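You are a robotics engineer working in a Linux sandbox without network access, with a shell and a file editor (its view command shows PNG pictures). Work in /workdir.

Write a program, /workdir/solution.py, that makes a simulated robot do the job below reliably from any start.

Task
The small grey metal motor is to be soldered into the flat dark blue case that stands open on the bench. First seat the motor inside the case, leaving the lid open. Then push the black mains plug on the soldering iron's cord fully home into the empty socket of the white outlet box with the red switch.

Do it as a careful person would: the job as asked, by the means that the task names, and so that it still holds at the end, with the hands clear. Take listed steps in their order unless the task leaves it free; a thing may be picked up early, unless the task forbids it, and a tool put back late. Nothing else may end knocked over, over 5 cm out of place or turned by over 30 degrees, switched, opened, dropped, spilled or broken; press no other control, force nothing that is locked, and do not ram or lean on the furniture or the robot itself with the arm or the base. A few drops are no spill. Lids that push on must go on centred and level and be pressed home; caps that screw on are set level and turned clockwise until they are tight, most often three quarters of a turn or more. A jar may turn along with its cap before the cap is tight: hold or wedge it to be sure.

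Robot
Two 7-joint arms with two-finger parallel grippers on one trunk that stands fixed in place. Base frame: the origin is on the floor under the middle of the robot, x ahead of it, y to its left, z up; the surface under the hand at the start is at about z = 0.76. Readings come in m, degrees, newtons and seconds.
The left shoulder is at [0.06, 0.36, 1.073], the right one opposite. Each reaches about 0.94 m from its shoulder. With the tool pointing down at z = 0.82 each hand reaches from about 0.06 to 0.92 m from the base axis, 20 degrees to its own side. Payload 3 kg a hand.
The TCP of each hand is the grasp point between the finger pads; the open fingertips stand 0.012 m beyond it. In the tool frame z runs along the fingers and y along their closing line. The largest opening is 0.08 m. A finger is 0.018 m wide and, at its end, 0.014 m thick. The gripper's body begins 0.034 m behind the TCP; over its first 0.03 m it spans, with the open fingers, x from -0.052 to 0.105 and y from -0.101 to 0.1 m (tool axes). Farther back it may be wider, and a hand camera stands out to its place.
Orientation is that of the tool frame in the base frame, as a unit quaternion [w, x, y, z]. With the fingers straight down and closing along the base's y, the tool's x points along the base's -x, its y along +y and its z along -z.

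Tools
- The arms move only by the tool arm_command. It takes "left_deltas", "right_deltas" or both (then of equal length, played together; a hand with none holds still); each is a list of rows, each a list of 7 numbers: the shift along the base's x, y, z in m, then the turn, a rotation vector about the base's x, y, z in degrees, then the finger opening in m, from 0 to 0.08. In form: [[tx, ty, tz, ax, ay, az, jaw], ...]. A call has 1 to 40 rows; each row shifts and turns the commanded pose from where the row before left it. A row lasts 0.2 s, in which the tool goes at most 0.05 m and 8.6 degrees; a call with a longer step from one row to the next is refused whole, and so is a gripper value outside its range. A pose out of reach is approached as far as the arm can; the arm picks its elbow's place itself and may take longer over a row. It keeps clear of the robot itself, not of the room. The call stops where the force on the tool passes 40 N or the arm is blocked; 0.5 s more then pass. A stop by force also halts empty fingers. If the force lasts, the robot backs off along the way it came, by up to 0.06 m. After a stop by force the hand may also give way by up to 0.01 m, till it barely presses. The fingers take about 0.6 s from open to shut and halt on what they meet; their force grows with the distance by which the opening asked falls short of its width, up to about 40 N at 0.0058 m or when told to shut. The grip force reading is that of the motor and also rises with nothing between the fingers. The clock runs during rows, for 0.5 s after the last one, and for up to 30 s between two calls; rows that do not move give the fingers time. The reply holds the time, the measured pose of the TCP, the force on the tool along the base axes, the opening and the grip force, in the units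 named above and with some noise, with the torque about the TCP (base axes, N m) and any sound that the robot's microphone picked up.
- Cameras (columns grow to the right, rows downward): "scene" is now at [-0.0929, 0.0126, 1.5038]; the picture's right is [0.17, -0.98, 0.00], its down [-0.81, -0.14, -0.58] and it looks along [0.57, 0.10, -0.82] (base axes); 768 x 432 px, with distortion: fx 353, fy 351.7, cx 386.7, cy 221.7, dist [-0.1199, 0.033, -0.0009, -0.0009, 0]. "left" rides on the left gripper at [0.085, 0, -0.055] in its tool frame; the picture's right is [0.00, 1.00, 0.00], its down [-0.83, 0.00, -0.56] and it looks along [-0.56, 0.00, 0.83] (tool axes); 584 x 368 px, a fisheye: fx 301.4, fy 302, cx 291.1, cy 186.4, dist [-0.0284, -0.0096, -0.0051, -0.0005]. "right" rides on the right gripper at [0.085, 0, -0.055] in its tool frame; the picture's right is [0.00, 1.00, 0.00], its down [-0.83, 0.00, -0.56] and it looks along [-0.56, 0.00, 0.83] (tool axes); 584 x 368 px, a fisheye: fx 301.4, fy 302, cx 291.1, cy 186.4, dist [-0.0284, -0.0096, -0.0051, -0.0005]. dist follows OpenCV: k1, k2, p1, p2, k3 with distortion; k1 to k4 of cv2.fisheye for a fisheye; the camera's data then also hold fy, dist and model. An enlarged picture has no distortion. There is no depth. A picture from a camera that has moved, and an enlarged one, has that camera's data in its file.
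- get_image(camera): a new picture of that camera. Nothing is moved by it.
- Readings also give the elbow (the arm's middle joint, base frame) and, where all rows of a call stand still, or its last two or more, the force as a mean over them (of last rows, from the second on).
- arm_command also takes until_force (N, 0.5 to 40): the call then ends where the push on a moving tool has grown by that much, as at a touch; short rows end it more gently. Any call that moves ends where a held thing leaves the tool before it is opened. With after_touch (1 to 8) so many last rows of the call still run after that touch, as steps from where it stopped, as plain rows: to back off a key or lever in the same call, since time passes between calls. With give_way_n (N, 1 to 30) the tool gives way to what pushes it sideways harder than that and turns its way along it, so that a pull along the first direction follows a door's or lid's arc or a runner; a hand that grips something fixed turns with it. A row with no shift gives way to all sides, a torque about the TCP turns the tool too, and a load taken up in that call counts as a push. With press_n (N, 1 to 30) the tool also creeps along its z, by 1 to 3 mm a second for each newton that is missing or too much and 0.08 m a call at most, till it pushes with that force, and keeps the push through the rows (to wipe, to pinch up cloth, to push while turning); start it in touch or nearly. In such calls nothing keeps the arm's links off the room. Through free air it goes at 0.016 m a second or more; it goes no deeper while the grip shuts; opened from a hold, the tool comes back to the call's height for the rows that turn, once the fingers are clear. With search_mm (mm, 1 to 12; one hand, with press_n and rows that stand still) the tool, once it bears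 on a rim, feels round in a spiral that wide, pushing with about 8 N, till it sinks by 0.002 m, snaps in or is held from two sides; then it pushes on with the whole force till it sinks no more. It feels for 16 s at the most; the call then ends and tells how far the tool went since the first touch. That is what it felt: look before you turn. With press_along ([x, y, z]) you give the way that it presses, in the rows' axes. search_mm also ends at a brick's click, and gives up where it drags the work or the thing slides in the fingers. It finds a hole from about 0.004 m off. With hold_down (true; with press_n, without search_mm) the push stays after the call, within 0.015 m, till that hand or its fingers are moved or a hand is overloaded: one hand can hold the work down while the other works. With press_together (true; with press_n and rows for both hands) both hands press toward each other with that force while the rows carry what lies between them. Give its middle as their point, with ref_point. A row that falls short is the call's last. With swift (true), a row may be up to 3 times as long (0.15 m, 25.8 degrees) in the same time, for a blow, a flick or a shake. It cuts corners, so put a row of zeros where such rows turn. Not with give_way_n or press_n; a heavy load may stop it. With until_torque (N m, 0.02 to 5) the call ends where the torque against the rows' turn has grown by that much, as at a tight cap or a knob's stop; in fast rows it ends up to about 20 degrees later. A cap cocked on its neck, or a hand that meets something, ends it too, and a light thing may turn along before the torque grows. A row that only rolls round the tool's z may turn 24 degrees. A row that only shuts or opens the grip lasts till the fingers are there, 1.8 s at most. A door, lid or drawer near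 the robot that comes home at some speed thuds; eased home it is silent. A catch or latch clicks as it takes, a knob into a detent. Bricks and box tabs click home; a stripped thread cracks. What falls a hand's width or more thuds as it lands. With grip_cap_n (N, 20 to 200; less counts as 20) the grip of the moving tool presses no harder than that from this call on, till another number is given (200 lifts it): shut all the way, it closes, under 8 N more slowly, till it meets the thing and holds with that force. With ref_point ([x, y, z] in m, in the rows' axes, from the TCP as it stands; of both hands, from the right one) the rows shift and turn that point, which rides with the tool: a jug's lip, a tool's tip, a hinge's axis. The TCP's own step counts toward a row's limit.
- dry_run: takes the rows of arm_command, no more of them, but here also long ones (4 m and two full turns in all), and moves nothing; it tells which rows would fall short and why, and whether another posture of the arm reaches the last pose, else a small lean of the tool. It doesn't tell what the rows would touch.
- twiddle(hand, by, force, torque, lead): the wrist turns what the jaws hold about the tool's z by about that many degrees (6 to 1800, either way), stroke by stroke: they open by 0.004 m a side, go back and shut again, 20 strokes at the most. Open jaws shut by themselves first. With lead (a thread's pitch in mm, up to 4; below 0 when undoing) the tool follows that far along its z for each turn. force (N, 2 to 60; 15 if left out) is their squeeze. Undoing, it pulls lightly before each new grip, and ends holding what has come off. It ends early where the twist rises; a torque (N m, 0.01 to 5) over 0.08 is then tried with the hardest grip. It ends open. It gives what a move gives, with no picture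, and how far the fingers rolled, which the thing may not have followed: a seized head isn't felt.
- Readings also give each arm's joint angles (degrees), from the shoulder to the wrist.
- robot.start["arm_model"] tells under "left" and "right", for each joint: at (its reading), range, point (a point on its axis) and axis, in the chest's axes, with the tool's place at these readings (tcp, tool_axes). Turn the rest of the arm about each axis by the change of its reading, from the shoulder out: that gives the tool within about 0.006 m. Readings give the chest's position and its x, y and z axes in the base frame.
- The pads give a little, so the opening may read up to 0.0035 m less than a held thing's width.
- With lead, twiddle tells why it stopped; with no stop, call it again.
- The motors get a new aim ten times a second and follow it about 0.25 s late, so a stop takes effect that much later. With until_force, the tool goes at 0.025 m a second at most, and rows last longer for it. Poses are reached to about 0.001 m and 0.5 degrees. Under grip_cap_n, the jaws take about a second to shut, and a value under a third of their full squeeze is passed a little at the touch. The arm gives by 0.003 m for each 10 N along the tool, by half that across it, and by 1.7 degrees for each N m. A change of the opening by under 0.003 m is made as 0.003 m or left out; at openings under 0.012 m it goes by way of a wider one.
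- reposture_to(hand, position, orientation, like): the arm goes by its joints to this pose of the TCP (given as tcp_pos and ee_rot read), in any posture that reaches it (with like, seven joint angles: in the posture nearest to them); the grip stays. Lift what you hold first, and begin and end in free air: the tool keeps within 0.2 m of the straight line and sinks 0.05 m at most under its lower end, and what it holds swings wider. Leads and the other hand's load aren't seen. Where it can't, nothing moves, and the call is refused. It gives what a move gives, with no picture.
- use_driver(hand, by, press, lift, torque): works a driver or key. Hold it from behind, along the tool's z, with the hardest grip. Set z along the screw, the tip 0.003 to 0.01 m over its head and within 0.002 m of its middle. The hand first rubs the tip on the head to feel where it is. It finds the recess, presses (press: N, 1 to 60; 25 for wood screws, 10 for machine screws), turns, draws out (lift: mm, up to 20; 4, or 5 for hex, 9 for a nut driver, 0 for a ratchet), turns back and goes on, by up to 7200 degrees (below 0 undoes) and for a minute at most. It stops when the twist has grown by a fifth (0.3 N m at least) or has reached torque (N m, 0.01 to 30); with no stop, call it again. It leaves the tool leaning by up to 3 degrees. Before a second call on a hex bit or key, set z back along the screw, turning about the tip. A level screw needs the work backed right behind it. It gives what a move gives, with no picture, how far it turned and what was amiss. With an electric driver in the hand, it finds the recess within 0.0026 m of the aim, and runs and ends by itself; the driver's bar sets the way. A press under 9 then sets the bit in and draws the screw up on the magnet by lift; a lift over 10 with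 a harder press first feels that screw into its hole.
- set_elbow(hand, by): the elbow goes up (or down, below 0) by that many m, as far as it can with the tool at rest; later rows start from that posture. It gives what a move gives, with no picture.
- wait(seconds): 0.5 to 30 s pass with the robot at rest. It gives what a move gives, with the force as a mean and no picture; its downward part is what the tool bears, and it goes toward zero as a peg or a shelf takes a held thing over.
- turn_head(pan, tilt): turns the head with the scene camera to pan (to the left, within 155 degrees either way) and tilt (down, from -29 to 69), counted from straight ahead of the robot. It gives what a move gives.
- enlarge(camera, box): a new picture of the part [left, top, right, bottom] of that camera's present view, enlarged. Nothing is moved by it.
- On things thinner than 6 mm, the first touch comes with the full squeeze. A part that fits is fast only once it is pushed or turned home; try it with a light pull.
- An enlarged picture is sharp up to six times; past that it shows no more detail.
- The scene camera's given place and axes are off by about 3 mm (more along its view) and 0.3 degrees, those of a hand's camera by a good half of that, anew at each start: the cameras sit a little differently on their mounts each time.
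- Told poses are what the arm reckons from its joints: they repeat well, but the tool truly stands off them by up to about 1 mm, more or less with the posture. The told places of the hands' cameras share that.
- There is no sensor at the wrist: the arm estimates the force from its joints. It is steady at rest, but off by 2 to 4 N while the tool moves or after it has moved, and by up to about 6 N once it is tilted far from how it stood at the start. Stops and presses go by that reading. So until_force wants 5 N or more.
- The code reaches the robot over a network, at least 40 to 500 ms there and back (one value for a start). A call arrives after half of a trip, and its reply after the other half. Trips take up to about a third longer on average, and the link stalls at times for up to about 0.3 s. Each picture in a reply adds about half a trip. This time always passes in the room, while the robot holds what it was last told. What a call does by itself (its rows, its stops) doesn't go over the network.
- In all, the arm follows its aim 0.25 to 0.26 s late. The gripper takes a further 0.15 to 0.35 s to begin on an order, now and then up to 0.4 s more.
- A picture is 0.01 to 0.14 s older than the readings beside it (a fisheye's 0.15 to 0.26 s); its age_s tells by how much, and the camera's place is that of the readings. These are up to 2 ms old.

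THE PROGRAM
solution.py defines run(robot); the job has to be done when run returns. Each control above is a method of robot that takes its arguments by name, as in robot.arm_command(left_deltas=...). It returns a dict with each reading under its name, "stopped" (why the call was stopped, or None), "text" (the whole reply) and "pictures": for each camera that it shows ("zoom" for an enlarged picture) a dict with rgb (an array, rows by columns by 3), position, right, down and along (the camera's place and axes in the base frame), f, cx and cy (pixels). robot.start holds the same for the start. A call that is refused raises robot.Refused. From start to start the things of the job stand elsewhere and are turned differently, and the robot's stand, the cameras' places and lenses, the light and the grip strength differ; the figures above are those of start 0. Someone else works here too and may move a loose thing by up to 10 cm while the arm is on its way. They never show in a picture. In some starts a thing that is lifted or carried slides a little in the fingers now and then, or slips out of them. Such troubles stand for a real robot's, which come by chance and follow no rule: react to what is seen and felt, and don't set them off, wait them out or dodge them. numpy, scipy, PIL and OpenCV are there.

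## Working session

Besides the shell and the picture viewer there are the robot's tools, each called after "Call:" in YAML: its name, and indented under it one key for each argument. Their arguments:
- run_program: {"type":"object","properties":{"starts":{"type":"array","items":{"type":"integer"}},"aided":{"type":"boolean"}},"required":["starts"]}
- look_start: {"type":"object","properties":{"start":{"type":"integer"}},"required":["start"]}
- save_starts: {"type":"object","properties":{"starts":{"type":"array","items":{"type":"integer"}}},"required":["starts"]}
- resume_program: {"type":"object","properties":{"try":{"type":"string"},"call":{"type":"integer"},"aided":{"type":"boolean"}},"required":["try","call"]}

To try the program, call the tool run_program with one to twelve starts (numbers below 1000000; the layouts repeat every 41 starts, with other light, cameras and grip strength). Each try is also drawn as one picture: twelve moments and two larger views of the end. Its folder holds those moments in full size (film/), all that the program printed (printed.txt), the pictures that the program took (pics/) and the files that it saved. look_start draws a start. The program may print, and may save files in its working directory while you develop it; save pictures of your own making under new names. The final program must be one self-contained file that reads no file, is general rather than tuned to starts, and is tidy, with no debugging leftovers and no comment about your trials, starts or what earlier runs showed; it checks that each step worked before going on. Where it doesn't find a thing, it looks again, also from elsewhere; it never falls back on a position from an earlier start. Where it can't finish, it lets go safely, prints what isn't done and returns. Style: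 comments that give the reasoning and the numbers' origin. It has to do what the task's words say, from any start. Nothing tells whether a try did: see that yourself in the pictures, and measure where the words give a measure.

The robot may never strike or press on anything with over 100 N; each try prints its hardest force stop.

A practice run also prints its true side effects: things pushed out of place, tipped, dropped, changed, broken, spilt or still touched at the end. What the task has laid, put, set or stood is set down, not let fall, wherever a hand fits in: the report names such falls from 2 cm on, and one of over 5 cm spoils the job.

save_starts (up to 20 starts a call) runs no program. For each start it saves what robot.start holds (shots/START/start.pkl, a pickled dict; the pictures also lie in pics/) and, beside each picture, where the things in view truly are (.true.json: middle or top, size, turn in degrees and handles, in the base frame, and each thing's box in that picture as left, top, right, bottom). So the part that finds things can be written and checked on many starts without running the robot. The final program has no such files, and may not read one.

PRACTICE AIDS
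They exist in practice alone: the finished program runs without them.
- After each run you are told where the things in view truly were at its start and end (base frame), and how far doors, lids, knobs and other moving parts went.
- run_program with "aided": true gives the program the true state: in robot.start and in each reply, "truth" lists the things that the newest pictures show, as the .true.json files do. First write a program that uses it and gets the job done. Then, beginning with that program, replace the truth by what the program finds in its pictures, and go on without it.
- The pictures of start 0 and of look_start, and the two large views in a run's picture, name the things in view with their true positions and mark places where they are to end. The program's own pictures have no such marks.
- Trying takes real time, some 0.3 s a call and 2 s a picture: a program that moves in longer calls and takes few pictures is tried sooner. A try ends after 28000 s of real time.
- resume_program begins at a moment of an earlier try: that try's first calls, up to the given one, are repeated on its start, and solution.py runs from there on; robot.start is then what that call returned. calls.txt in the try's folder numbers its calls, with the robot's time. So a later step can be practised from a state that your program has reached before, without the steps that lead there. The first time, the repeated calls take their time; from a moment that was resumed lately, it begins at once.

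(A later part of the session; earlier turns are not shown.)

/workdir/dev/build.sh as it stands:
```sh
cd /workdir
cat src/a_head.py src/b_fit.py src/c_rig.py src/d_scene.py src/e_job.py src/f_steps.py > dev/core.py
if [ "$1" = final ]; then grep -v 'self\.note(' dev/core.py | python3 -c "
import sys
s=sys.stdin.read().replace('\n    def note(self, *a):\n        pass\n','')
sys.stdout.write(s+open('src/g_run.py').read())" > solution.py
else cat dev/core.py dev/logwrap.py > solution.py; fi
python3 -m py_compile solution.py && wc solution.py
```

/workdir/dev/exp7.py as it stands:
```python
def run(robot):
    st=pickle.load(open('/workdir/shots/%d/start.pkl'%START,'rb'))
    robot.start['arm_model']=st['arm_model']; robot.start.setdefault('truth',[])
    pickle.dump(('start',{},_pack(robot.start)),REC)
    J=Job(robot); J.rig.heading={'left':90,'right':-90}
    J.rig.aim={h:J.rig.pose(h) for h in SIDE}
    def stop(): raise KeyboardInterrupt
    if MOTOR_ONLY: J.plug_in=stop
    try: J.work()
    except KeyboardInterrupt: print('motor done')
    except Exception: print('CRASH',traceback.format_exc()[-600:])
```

```bash
cd /workdir && bash dev/build.sh && (echo; echo "START=226; MOTOR_ONLY=False"; cat dev/exp7.py) >> solution.py && cat dev/logwrap.py && cat runs/074_start226/printed.txt | head
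```

```text
  2015  13241 109161 solution.py
import pickle, time, traceback
T={}; LOG=open('log.txt','w'); REC=open('rec.pkl','wb'); T0=time.process_time()
def log(*a): print(*a,file=LOG,flush=True)
def r4(x,n=4): return np.round(np.asarray(x,float),n).tolist()
def brief(n):
    t=T.get(n); return t and (t['centre'],t.get('yaw'),t.get('tilt'))
def _pack(r):
    d=dict(r); d['pictures']={k:{**p,'rgb':cv2.imencode('.png',np.asarray(p['rgb']),[cv2.IMWRITE_PNG_COMPRESSION,1])[1]} for k,p in (r.get('pictures') or {}).items()}
    return d
_call=Rig.call
def _c(self,control,**kw):
    try: r=_call(self,control,**kw)
    except Setback as e:
        pickle.dump((control,kw,str(e)),REC); REC.flush(); log('!! refused',e); raise
    self.ncalls=getattr(self,'ncalls',0)+1
    pickle.dump((control,kw,_pack(r)),REC); REC.flush()
    for t in r.get('truth',[]) or []: T[t['name']]=t
    tx=r['text']
    if control in('arm_command','reposture_to'):
        h=kw.get('hand') or ('left' if 'left_deltas' in kw else 'right')
        log(self.ncalls,r['clock'],h[0],self.pose(h)[:3].round(4),self.pose(h)[3:].round(1),self.load(h)[0],self.gap(h),'M',brief('small motor'),'P',brief('soldering iron plug'),'C',(brief('flat bit case') or (0,0))[:2],T.get('bit case lid',{}).get('now'),(r['stopped'] or '')[:40])
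    if control!='dry_run' and ((r.get('stopped') and 'as much as' not in r['stopped']) or 'leant' in tx or 'out of reach' in tx or 'thud' in tx):
        log('!!',self.ncalls,control,[l[:150] for l in tx.split('\n') if not l.startswith(('left_','right_','chest','head','clock')) and 'joints allow' not in l])
    return r
Rig.call=_c
def err(thing,p):
    if p is None: return 'NONE'
    try:
        if thing=='case':
            c=T['flat bit case']; return f"{r4((p[:2]-c['centre'][:2])*1e3,1)} yaw {wrap(p[2]-c['yaw']):.1f} lid {p[3]:.1f}/{T.get('bit case lid',{}).get('now',95)}"
        if thing=='motor':
            m=T['small motor']; return f"{r4((p[:3]+thing_axes(p)[:,0]*.004-m['centre'])*1e3,1)} yaw {wrap(p[3]-m['yaw']):.1f} tilt {p[5]:.0f}/{m.get('tilt')}"
        if thing=='plug':
            t=T['soldering iron plug']; ax=thing_axes(p); return f"{r4((p[:3]-ax[:,2]*.0095-t['centre'])*1e3,1)} yaw {wrap(p[3]-t['yaw']-90):.1f} tilt {p[4]:.0f},{p[5]:.0f}/{t.get('tilt')}"
        if thing=='socket':
            return f"{r4((p[:3]-np.r_[T['socket']['centre'][:2],PLATE_TOP])*1e3,1)} yaw {p[3]:.1f}"
    except KeyError: return str(r4(p,3))
def wrapm(cls,name,after):
    f=getattr(cls,name)
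    def g(s,*a,**k):
        t=time.process_time()
        try: r=f(s,*a,**k)
        except Setback as e:
            log('#',name,[x for x in a if isinstance(x,str)],'SETBACK',e); raise
        m=after(s,r,*a,**k)
        if m: log('#',name,m,f'{time.process_time()-t:.1f}s')
        return r
    setattr(cls,name,g)
wrapm(Scene,'find_socket',lambda s,r:err('socket',s.socket))
wrapm(Scene,'best_fit',lambda s,r,thing,st,shots,w:f"{thing} at {r4(r.pose[:3],3)} match {r.match:.2f} seen {r.seen:.3f} n{len(shots)} err {err(thing,r.pose)}")
wrapm(Scene,'survey',lambda s,r,**k:f"missing {r} socket {err('socket',s.socket)} | M {err('motor',s.motor)} | P {err('plug',s.plug)} | clutter {len(s.clutter)} cord {len(s.cord)}")
wrapm(Scene,'plug_at_hand',lambda s,r,*a:f"{err('plug',r)} match {LASTFIT[0].match:.2f} seen {LASTFIT[0].seen:.3f}")
wrapm(Scene,'held_plug',lambda s,r,*a:f"tips {r4(r.tips*1e3,1)} pitch {r.pitch:.1f} socket {err('socket',s.socket)}")
wrapm(Scene,'plug_depth',lambda s,r,*a:f"{r*1e3:.1f} true {(.823-T['soldering iron plug']['centre'][2])*1e3 if T else 0:.1f}")
wrapm(Scene,'look_closely',lambda s,r,*a:None)
wrapm(Scene,'confirm',lambda s,r,*a:None)
LASTFIT=[None]; FITS=[]
_fit=fit
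def fit(*a,**k):
    r=_fit(*a,**k); FITS.append(r); LASTFIT[0]=max(FITS[-14:],key=Fit.worth); del FITS[:-20]; return r
_refit=Scene.refit
def _rf(s,thing,pose,shots,windows):
    r=_refit(s,thing,pose,shots,windows)
    if len(shots)==1:
        sh=np.concatenate(convex_parts(thing,np.array([pose,r.pose])),1); log('#  check',thing,f"match {r.match:.2f} seen {r.seen:.3f} shift {np.linalg.norm(sh[1]-sh[0],axis=1).mean()*1e3:.1f} known-err {err(thing,pose)}")
    return r
Scene.refit=_rf
def _note(s,what,hand,*a):
    log('  ',what,*[np.round(np.asarray(x,float),4) for x in a])
    if what=='pushed': print(what,T and T['soldering iron plug']['centre'][2],a[0],end='; ')
Job.note=_note
wrapm(Job,'choose',lambda s,p,*a:p and f'{p.hand} {p.cost:.2f} {p.opening} {p.grasp is not None and p.grasp[3:5].round()} {p.legs[-1].route[-1][3:5].round()} aside {p.aside}' or 'none')
for _n in ('seat_motor','plug_in','open_lid','set_down','survey'): wrapm(Job,_n,lambda s,r,*a:'ended')
def run(robot):
    global J
    pickle.dump(('start',{},_pack(robot.start)),REC)
    for t in robot.start.get('truth',[]): T[t['name']]=t
    try:
        J=Job(robot); J.work()
    except Exception:
        log(traceback.format_exc()); print('CRASH',traceback.format_exc()[-400:])
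    log('cpu',round(time.process_time()-T0)); 
Setback: stopped in row 9 (left hand): the held thing left the tool; the commanded pose is now the measured one
Setback: found no way to take the motor
Setback: found no way to take the motor
Setback: found no way to take the motor
Setback: found no way to take the motor
Setback: found no way to take the motor
Setback: found no way to take the motor
Setback: found no way to take the motor
Setback: found no way to take the motor
Setback: found no way to take the motor
```

Call:
resume_program:
  try: "074_start226"
  call: 45

```text
start 226: the program ran to its end; ended at 896 s after 456 calls; force stops 0; side effects: none; picture: runs/079_start226/film.png
truly, at the start (base frame, m): small motor middle [0.698, 0.089, 0.771], turned 115.0 degrees; flat bit case middle [0.694, -0.017, 0.768], turned -146.0 degrees; soldering iron plug middle [0.654, 0.091, 0.781], turned -17.0 degrees; socket middle [0.885, 0.04, 0.79], turned -90.0 degrees; blue bottle cap middle [0.75, -0.295, 0.871], turned -90.0 degrees; steel parts dish middle [0.67, -0.18, 0.77], turned -90.0 degrees; white solvent dish middle [0.59, -0.29, 0.777], turned -90.0 degrees; alcohol bottle middle [0.75, -0.295, 0.818], turned -90.0 degrees; spliced stiff wire middle [0.772, -0.194, 0.763], turned -82.0 degrees; bit case lid middle [0.73, 0.008, 0.816], turned to 95.0 degrees (shut 0.0, open 95.0); test lamp middle [0.84, -0.145, 0.784], turned -85.0 degrees; large screwdriver middle [0.71, 0.335, 0.771], turned -15.0 degrees; soldering iron cord middle [0.595, 0.283, 0.764]; nipper handle middle [0.715, 0.34, 0.778], turned to 29.8 degrees (shut 0.0, open 30.0); wire nippers middle [0.708, 0.387, 0.767], turned 5.0 degrees; small screwdriver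 middle [0.733, 0.292, 0.767], turned -18.0 degrees
truly, at the end (base frame, m): small motor middle [0.647, -0.056, 0.774], turned -36.0 degrees; flat bit case middle [0.659, -0.037, 0.768], turned -146.0 degrees; soldering iron plug middle [0.885, 0.04, 0.804], turned -90.0 degrees; socket middle [0.885, 0.04, 0.79], turned -90.0 degrees; blue bottle cap middle [0.75, -0.295, 0.871], turned -90.0 degrees; soldering iron cord middle [0.62, 0.253, 0.768]; steel parts dish middle [0.67, -0.18, 0.77], turned -90.0 degrees; bit case lid middle [0.696, -0.013, 0.816], turned to 95.0 degrees (shut 0.0, open 95.0); large screwdriver middle [0.71, 0.335, 0.771], turned -15.0 degrees; white solvent dish middle [0.59, -0.29, 0.777], turned -90.0 degrees; alcohol bottle middle [0.75, -0.295, 0.818], turned -90.0 degrees; nipper handle middle [0.715, 0.34, 0.778], turned to 29.8 degrees (shut 0.0, open 30.0); small screwdriver middle [0.733, 0.292, 0.767], turned -18.0 degrees; spliced stiff wire middle [0.772, -0.194, 0.763], turned -82.0 degrees; wire nippers middle [0.708, 0.387, 0.767], turned 5.0 degrees; red test probe middle [0.77, 0.368, 0.77], turned -138.0 degrees
truly, parts that move: bit case lid turns from 0 (shut) to 95 (open) degrees: 95 at the start, 95 to 95 on the way, 95 at the end; nipper handle turns from 0 (shut) to 30 (open) degrees: 29.8 at the start, 29.8 to 29.8 on the way, 29.8 at the end; tweezer leaf turns from 0 (shut) to 3 (open) degrees: 3.2 at the start, 3.2 to 3.2 on the way, 3.2 at the end; iron temperature wheel turns from -125 (shut) to 125 (open) degrees: 25 at the start, 25 to 25 on the way, 25 at the end; bench outlet switch turns from -12 (shut) to 12 (open) degrees: -12 at the start, -12 to -12 on the way, -12 at the end; stand solder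 reel turns from -720 (shut) to 720 (open) degrees: 0 at the start, 0 to 0 on the way, 0 at the end; cells drawer slides from 0 (shut) to 105 (open) mm: 0 at the start, 0 to 0 on the way, 0 at the end; salvage drawer slides from 0 (shut) to 105 (open) mm: 0 at the start, 0 to 0 on the way, 0 at the end
Setback: found no way to take the motor
Setback: the fingers met something above the case's wall
pushed {} True; Done.
```

```bash
cd /workdir && cat dev/lg.py; grep -v "check\|best_fit\|push \|enter" runs/079_start226/log.txt | cut -c1-200 | head -130
```

```text
import sys,re
# lg.py try from to [what]: compact log
f=sys.argv[1]; a,b=int(sys.argv[2]),int(sys.argv[3]); what=sys.argv[4] if len(sys.argv)>4 else 'P'
n=0
for l in open(f'/workdir/runs/{f}/log.txt').read().replace('\n ',' ').split('\n'):
    m=re.match(r'(\d+) ',l)
    if m: n=int(m.group(1))
    if a<=n<=b:
        if m:
            head,rest=l.split(' M ',1); M,rest=rest.split(' P ',1); P,C=rest.split(' C ',1)
            l=head+(' M'+M if 'M' in what else '')+(' P'+P if 'P' in what else '')+(' C'+C if 'C' in what else C[C.index(')')+1:])
        print(re.sub(r'0\.(\d)',r'.\1',re.sub(r' +',' ',l)).replace(', ',' ').replace('[ ','[').replace(' ]',']')[:230])
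2 77.5 r [ 0.3598 -0.5604  1.0805] [-1.148e+02 -1.980e+01  1.000e-01] [-1.6  0.9 -0.1] 0.0799 M None P None C (0, 0) None 
4 81.5 l [0.3597 0.5601 1.0799] [115.1 -19.9  -0.2] [-1.5  1.   0.1] 0.0799 M None P None C (0, 0) None 
5 83.0 l [0.3599 0.5601 1.0802] [115.1 -19.9  -0.2] [-0.6  0.2 -0.7] 0.0799 M None P None C (0, 0) None 
# find_socket [0.878, 0.036, 0.801, 0.023] 0.3s
10 89.3 l [0.5985 0.2453 1.0501] [90.  -0.1  0.4] [ 0.3  0.4 -1.1] 0.0799 M None P None C (0, 0) None 
12 93.5 r [ 0.5981 -0.1735  1.0497] [-90.2   0.1   0.1] [-0.9  0.8  0. ] 0.0799 M None P None C (0, 0) None 
# survey missing None socket [0.885, 0.04, 0.801, -0.188] | M [0.76, 0.024, 0.771, -40.719, 0.0, -3.453] | P [0.655, 0.092, 0.79, 73.513, 0.237, -0.925] | clutter 5283 cord 2070 10.7s
# survey ended 11.2s
26 112.6 r [ 0.3597 -0.5603  1.0802] [-114.7  -20.1    0.2] [-0.1 -0.3  0.3] 0.0799 M None P None C (0, 0) None 
28 116.6 l [0.3608 0.5608 1.0796] [ 1.149e+02 -1.990e+01 -1.000e-01] [-1.3  1.4  0.5] 0.0799 M None P None C (0, 0) None 
# choose none 0.0s
# choose none 0.0s
# choose none 0.0s
# choose none 0.1s
# choose none 0.1s
# seat_motor [] SETBACK found no way to take the motor
30 124.2 l [0.6059 0.2493 1.0499] [90.2 -0.  -0.3] [-0.9  0.5 -0.4] 0.0799 M None P None C (0, 0) None 
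32 128.4 r [ 0.6057 -0.17    1.0499] [-89.8   0.2  -0. ] [-1.  -0.3  0.7] 0.0799 M None P None C (0, 0) None 
# survey missing None socket [0.885, 0.04, 0.801, -0.188] | M [0.76, 0.024, 0.771, -40.875, 0.0, -3.707] | P [0.655, 0.092, 0.79, 73.4, 0.05, -1.057] | clutter 5255 cord 2209 8.2s
# survey ended 8.2s
44 144.0 l [0.3603 0.5603 1.0798] [ 1.147e+02 -2.010e+01  1.000e-01] [-1.8  1.   0. ] 0.0799 M None P None C (0, 0) None 
46 148.2 r [ 0.3596 -0.5603  1.0805] [-114.9  -19.9    0. ] [-0.1  0.   0.8] 0.0799 M None P None C (0, 0) None 
# choose none 0.0s
# choose none 0.0s
# choose none 0.0s
# choose none 0.1s
# choose none 0.1s
# choose left 0.63 0.022 [214. -10.] [214. -10.] aside None 0.6s
48 159.3 l [0.6188 0.0013 0.9098] [213.9 -10.1   0.3] [-0.6  0.4  0.2] 0.0215 M None P None C (0, 0) None 
49 161.9 l [0.6397 0.0158 0.8046] [213.9 -10.3  -0.3] [ 0.6 -0.5  2.5] 0.0215 M None P None C (0, 0) None 
51 164.5 l [0.6488 0.0221 0.7861] [ 2.141e+02 -1.020e+01 -1.000e-01] [-0.8  1.5  3.1] 0.0218 M None P None C (0, 0) None stopped in row 6 (left hand): the force 
# seat_motor [] SETBACK the fingers met something above the case's wall
52 167.1 l [6.170e-01 5.000e-04 9.088e-01] [214.2  -9.9   0.3] [-0.6  0.5 -0.8] 0.0215 M None P None C (0, 0) None 
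54 172.6 l [0.6046 0.2508 1.0496] [90.  -0.1 -0.2] [-1.  -1.  -0.6] 0.0799 M None P None C (0, 0) None 
56 177.0 r [ 0.6057 -0.1697  1.0502] [-90.    0.2  -0.2] [-0.9 -1.  -0.1] 0.0799 M None P None C (0, 0) None 
# survey missing None socket [0.885, 0.04, 0.801, -0.188] | M [0.76, 0.024, 0.771, -40.858, 0.0, -3.678] | P [0.692, 0.077, 0.78, 46.759, 72.132, -8.44] | clutter 5343 cord 1966 21.5s
# survey ended 21.5s
79 209.9 r [ 0.3594 -0.5594  1.08  ] [-115.1  -20.     0.2] [-2.1  0.8  0.2] 0.0799 M None P None C (0, 0) None 
81 213.9 l [0.3606 0.561  1.08  ] [114.6 -19.8   0.2] [-0.2 -0.2  0.1] 0.0799 M None P None C (0, 0) None 
82 215.6 l [0.3597 0.5598 1.0799] [115.2 -19.9  -0.2] [-0.8  1.7  0.1] 0.0799 M None P None C (0, 0) None 
# choose none 0.7s
# choose none 0.6s
# choose none 0.3s
# choose none 0.1s
# choose none 0.1s
# choose left 0.63 0.022 [214. -10.] [214. -10.] aside None 0.6s
84 228.3 l [0.6202 0.0011 0.9108] [213.9  -9.7   0.3] [-0.3 -0.1  1.4] 0.0224 M None P None C (0, 0) None 
85 230.8 l [0.6409 0.0153 0.805 ] [ 2.138e+02 -1.040e+01  2.000e-01] [0.8 0.5 0.7] 0.0224 M None P None C (0, 0) None 
87 233.2 l [0.6498 0.0196 0.781 ] [213.8  -9.9   0. ] [-2.3 -2.3  6.2] 0.0221 M None P None C (0, 0) None 
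88 234.5 l [0.6509 0.0219 0.7788] [214.3 -10.1  -0. ] [ 0.8 -0.1  3. ] 0.002 M None P None C (0, 0) None 
89 237.5 l [0.6159 0.0022 0.7788] [ 2.141e+02 -9.900e+00 -1.000e-01] [2.6 1.  5.5] 0.002 M None P None C (0, 0) None 
90 239.0 l [0.6149 0.0021 0.7786] [ 2.14e+02 -9.90e+00 -2.00e-01] [ 1.   0.5 -0.1] 0.0152 M None P None C (0, 0) None 
91 241.8 l [ 0.5846 -0.0189  0.9091] [ 2.14e+02 -9.90e+00 -2.00e-01] [-1.2  0.2  0.2] 0.0152 M None P None C (0, 0) None 
# seat_motor ended 6.9s
93 248.0 l [0.6039 0.2496 1.0488] [89.8 -0.2 -0.1] [-0.7  1.1 -0.2] 0.0799 M None P None C (0, 0) None 
95 252.2 r [ 0.6057 -0.17    1.0505] [-89.9  -0.2   0. ] [-0.3  0.6  0. ] 0.0799 M None P None C (0, 0) None 
# survey missing None socket [0.885, 0.04, 0.801, -0.188] | M [0.761, 0.022, 0.77, 140.56, 0.0, 0.874] | P [0.678, 0.085, 0.778, 77.364, 78.213, -0.021] | clutter 5309 cord 2010 12.6s
# survey ended 12.7s
110 273.3 l [0.3599 0.5601 1.0803] [114.8 -19.8  -0.2] [-1.4  0.9  0.1] 0.0799 M None P None C (0, 0) None 
111 274.9 l [0.3601 0.5604 1.0799] [114.8 -19.8  -0.2] [-1.4  0.9 -0.7] 0.0799 M None P None C (0, 0) None 
113 279.1 r [ 0.3609 -0.5608  1.0795] [-1.149e+02 -2.000e+01  1.000e-01] [-1.7  0.4  0.1] 0.0799 M None P None C (0, 0) None 
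# choose left 3.30 0.046 [51.  0.] [34. 15.] aside None 2.4s
# choose right 9.74 0.046 [-13.  58.] [-13.  58.] aside 60 0.2s
116 289.9 r [0.6867 0.1083 0.9102] [-12.8  58.    0.1] [-1.7  1.7  1.6] 0.0799 M None P None C (0, 0) None 
# choose right 8.92 0.046 [-13.  45.] [-13.  45.] aside 60 0.2s
120 293.2 r [0.6163 0.0988 0.9091] [-13.1  45.2   0.2] [-1.2  2.2  1.1] 0.0799 M None P None C (0, 0) None 
# choose right 8.87 0.046 [-13.  45.] [-13.  45.] aside 60 0.2s
124 296.8 r [0.6163 0.099  0.8602] [-13.1  44.8  -0.4] [-2.7  1.5  0.8] 0.0459 M None P None C (0, 0) None 
125 298.6 r [0.6577 0.0902 0.8168] [-13.6  45.2   0.2] [-2.9  1.5  0.5] 0.0459 M None P None C (0, 0) None 
127 300.9 r [0.6785 0.0851 0.7959] [-13.1  45.2   0.1] [-2.1  1.7  1.1] 0.0459 M None P None C (0, 0) None 
128 302.8 r [0.678  0.0849 0.796 ] [-13.1  45.    0.1] [-2.5  0.6  0.5] 0.0333 M None P None C (0, 0) None 
129 304.7 r [0.6171 0.099  0.8599] [-13.1  45.   -0.1] [-1.9  2.3  0.1] 0.0333 M None P None C (0, 0) None 
# choose right -3.20 0.0 False [17. 60.] aside None 0.3s
131 313.4 r [0.5566 0.1288 0.8195] [16.4 59.9 -0. ] [-3.   2.1  0.9] 0.033 M None P None C (0, 0) None 
132 315.6 r [0.5566 0.1293 0.8023] [16.4 59.8 -0. ] [-2.3  1.4  1.5] 0.033 M None P None C (0, 0) None stopped in row 7 (right hand): the force
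133 316.9 r [0.5566 0.1293 0.8023] [16.4 59.8 -0. ] [-2.5  1.2  1.3] 0.0459 M None P None C (0, 0) None 
134 319.3 r [0.5571 0.129  0.9099] [16.4 59.8 -0. ] [-2.7  2.  -0.4] 0.0459 M None P None C (0, 0) None 
# set_down ended 2.5s
# seat_motor ended 7.7s
136 326.3 r [ 0.6044 -0.1705  1.0504] [-89.8   0.    0.2] [-0.7  0.4  0.4] 0.0799 M None P None C (0, 0) None 
138 330.3 l [0.605  0.2498 1.0494] [89.8  0.1  0.1] [-1.4 -0.5  0.1] 0.0799 M None P None C (0, 0) None 
# survey missing None socket [0.885, 0.04, 0.801, -0.188] | M [0.761, 0.022, 0.77, 140.443, -0.0, 0.752] | P [0.571, 0.129, 0.78, 92.392, 71.483, -3.932] | clutter 5385 cord 2135 12.1s
# survey ended 12.1s
153 351.0 r [ 0.3602 -0.5601  1.0808] [-115.   -19.7   -0. ] [-1.   0.1 -0.1] 0.0799 M None P None C (0, 0) None 
155 355.0 l [0.3603 0.5602 1.0796] [115.  -19.8   0.2] [-2.2  0.7 -0.9] 0.0799 M None P None C (0, 0) None 
# choose left 3.06 0.046 [ 50. -10.] [239. -20.] aside None 2.5s
157 363.7 l [0.7864 0.0469 0.9105] [ 50.5 -10.4  -0. ] [-1.2  1.1  0.3] 0.0799 M None P None C (0, 0) None 
# choose left 2.95 0.046 [ 50. -10.] [239. -20.] aside None 1.9s
161 369.7 l [0.7872 0.0464 0.8541] [50.5 -9.7 -0.2] [-1.3  0.6 -0.3] 0.0459 M None P None C (0, 0) None 
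162 371.5 l [0.766  0.034  0.8013] [ 50.1 -10.1   0.3] [ 0.5  0.9 -0.8] 0.0459 M None P None C (0, 0) None 
164 374.1 l [0.7583 0.0256 0.7718] [50.  -9.6 -0.1] [-0.5  0.3  0. ] 0.0459 M None P None C (0, 0) None 
165 376.2 l [0.7583 0.0248 0.7718] [ 50.  -10.   -0.3] [-1.3  1.  -0.5] 0.0333 M None P None C (0, 0) None 
166 378.3 l [0.7864 0.0475 0.8553] [50.4 -9.9 -0. ] [-0.5  0.4 -0.2] 0.0333 M None P None C (0, 0) None 
167 386.2 l [ 0.6311 -0.0656  0.8905] [-1.216e+02 -2.010e+01 -1.000e-01] [ 0.2  0.3 -0.5] 0.0333 M None P None C (0, 0) None 
169 388.8 l [ 0.6512 -0.0515  0.808 ] [ 2.388e+02 -1.980e+01  2.000e-01] [0.2 0.5 1.1] 0.0333 M None P None C (0, 0) None 
171 391.6 l [ 0.6565 -0.0405  0.7798] [ 2.389e+02 -2.010e+01 -2.000e-01] [-1.5  0.5  1.8] 0.0333 M None P None C (0, 0) None 
172 392.9 l [ 0.6566 -0.0405  0.78  ] [238.9 -20.1  -0. ] [-1.5  0.4  2.1] 0.0452 M None P None C (0, 0) None 
173 395.4 l [ 0.6312 -0.0659  0.9098] [238.3 -20.1  -0. ] [-0.1  0.9  0.5] 0.0452 M None P None C (0, 0) None 
# seat_motor ended 6.7s
175 402.4 l [0.6049 0.2508 1.0506] [90.4 -0.1 -0.2] [-1.2 -0.1 -1.2] 0.0799 M None P None C (0, 0) None 
177 406.6 r [ 0.6043 -0.1701  1.0492] [-90.2  -0.2  -0.2] [-1.5  0.3  0. ] 0.0799 M None P None C (0, 0) None 
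# survey missing None socket [0.885, 0.04, 0.801, -0.188] | M [0.643, -0.053, 0.775, -30.046, 0.0, -8.848] | P [0.571, 0.129, 0.78, 92.115, 71.537, -4.2] | clutter 5421 cord 2143 11.1s
# survey ended 11.1s
192 426.5 r [ 0.3605 -0.5598  1.0806] [-1.149e+02 -2.010e+01  1.000e-01] [-0.8  0.6  0.7] 0.0799 M None P None C (0, 0) None 
194 430.5 l [0.3601 0.5607 1.0806] [114.8 -19.8   0. ] [0.  0.6 0. ] 0.0799 M None P None C (0, 0) None 
195 431.9 l [0.3604 0.5603 1.0802] [114.8 -19.8   0. ] [-1.   1.3  1.6] 0.0799 M None P None C (0, 0) None 
# choose left 3.33 0.056 [  6. -10.] [  6. -10.] aside 60 0.4s
197 438.5 l [0.5707 0.1293 0.9097] [ 6.2 -9.9 -0. ] [-0.3  0.1 -0.5] 0.0799 M None P None C (0, 0) None 
# choose left 3.21 0.056 [  6. -10.] [  6. -10.] aside 60 0.4s
201 442.2 l [0.5711 0.1288 0.8857] [  6.2 -10.3  -0. ] [-0.3  1.6  0.2] 0.0561 M None P None C (0, 0) None 
202 443.9 l [0.5714 0.129  0.8274] [ 5.8 -9.9 -0.1] [-1.5  0.3 -0.3] 0.0561 M None P None C (0, 0) None 
204 446.5 l [0.5712 0.1287 0.7966] [ 5.8 -9.9 -0.1] [-0.1  1.6  0.3] 0.0561 M None P None C (0, 0) None 
205 447.9 l [0.5711 0.1285 0.796 ] [ 5.8 -9.9 -0.1] [-0.2  0.1  0.5] 0.0333 M None P None C (0, 0) None 
206 449.8 l [0.5714 0.1295 0.8865] [  6.2 -10.3  -0. ] [-1.3  0.9 -2.1] 0.0333 M None P None C (0, 0) None 
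# choose left -3.14 0.0 False [ 6. 60.] aside None 0.2s
208 458.2 l [0.5109 0.1299 0.8189] [ 6.2 60.1  0.2] [-0.2  1.5  3.7] 0.0333 M None P None C (0, 0) None 
209 460.4 l [0.5122 0.1293 0.7991] [ 6.2 60.1  0.2] [0.5 0.8 4.6] 0.0333 M None P None C (0, 0) None stopped in row 7 (left hand): the force 
210 461.7 l [0.5112 0.1296 0.799 ] [ 6.2 60.1  0.2] [0.5 0.6 3.9] 0.0462 M None P None C (0, 0) None 
211 464.1 l [0.5112 0.1295 0.9104] [ 6.2 60.1  0.2] [0.3 1.  4.4] 0.0462 M None P None C (0, 0) None 
# set_down ended 3.6s
# plug_in ended 6.1s
213 470.3 l [0.6052 0.2493 1.0503] [89.8  0.2  0.2] [-0.8  1.2 -0.8] 0.0799 M None P None C (0, 0) None 
215 474.4 r [ 0.605 -0.17   1.049] [-90.    0.2   0.2] [-0.4 -1.   1.2] 0.0799 M None P None C (0, 0) None 
# survey missing None socket [0.885, 0.04, 0.801, -0.188] | M [0.644, -0.053, 0.775, 328.863, 0.0, -6.012] | P [0.562, 0.129, 0.782, 57.032, 66.357, -16.029] | clutter 5166 cord 2047 14.2s
# survey ended 14.2s
230 497.2 l [0.3604 0.5611 1.0798] [115.2 -20.5  -0.2] [-0.4  0.7 -1. ] 0.0799 M None P None C (0, 0) None 
231 498.9 l [0.3602 0.5601 1.0802] [115.  -20.1   0. ] [ 0.3  1.1 -0.1] 0.0799 M None P None C (0, 0) None 
233 503.1 r [ 0.3604 -0.5589  1.0801] [-114.6  -20.1   -0.5] [-1.4  0.3  0.9] 0.0799 M None P None C (0, 0) None 
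# choose left 3.46 0.056 [-18. -10.] [-18. -10.] aside 55 0.4s
235 510.6 l [0.5621 0.13   0.9103] [-18.3 -10.1  -0.1] [-1.3  0.6 -1.2] 0.0799 M None P None C (0, 0) None 
```

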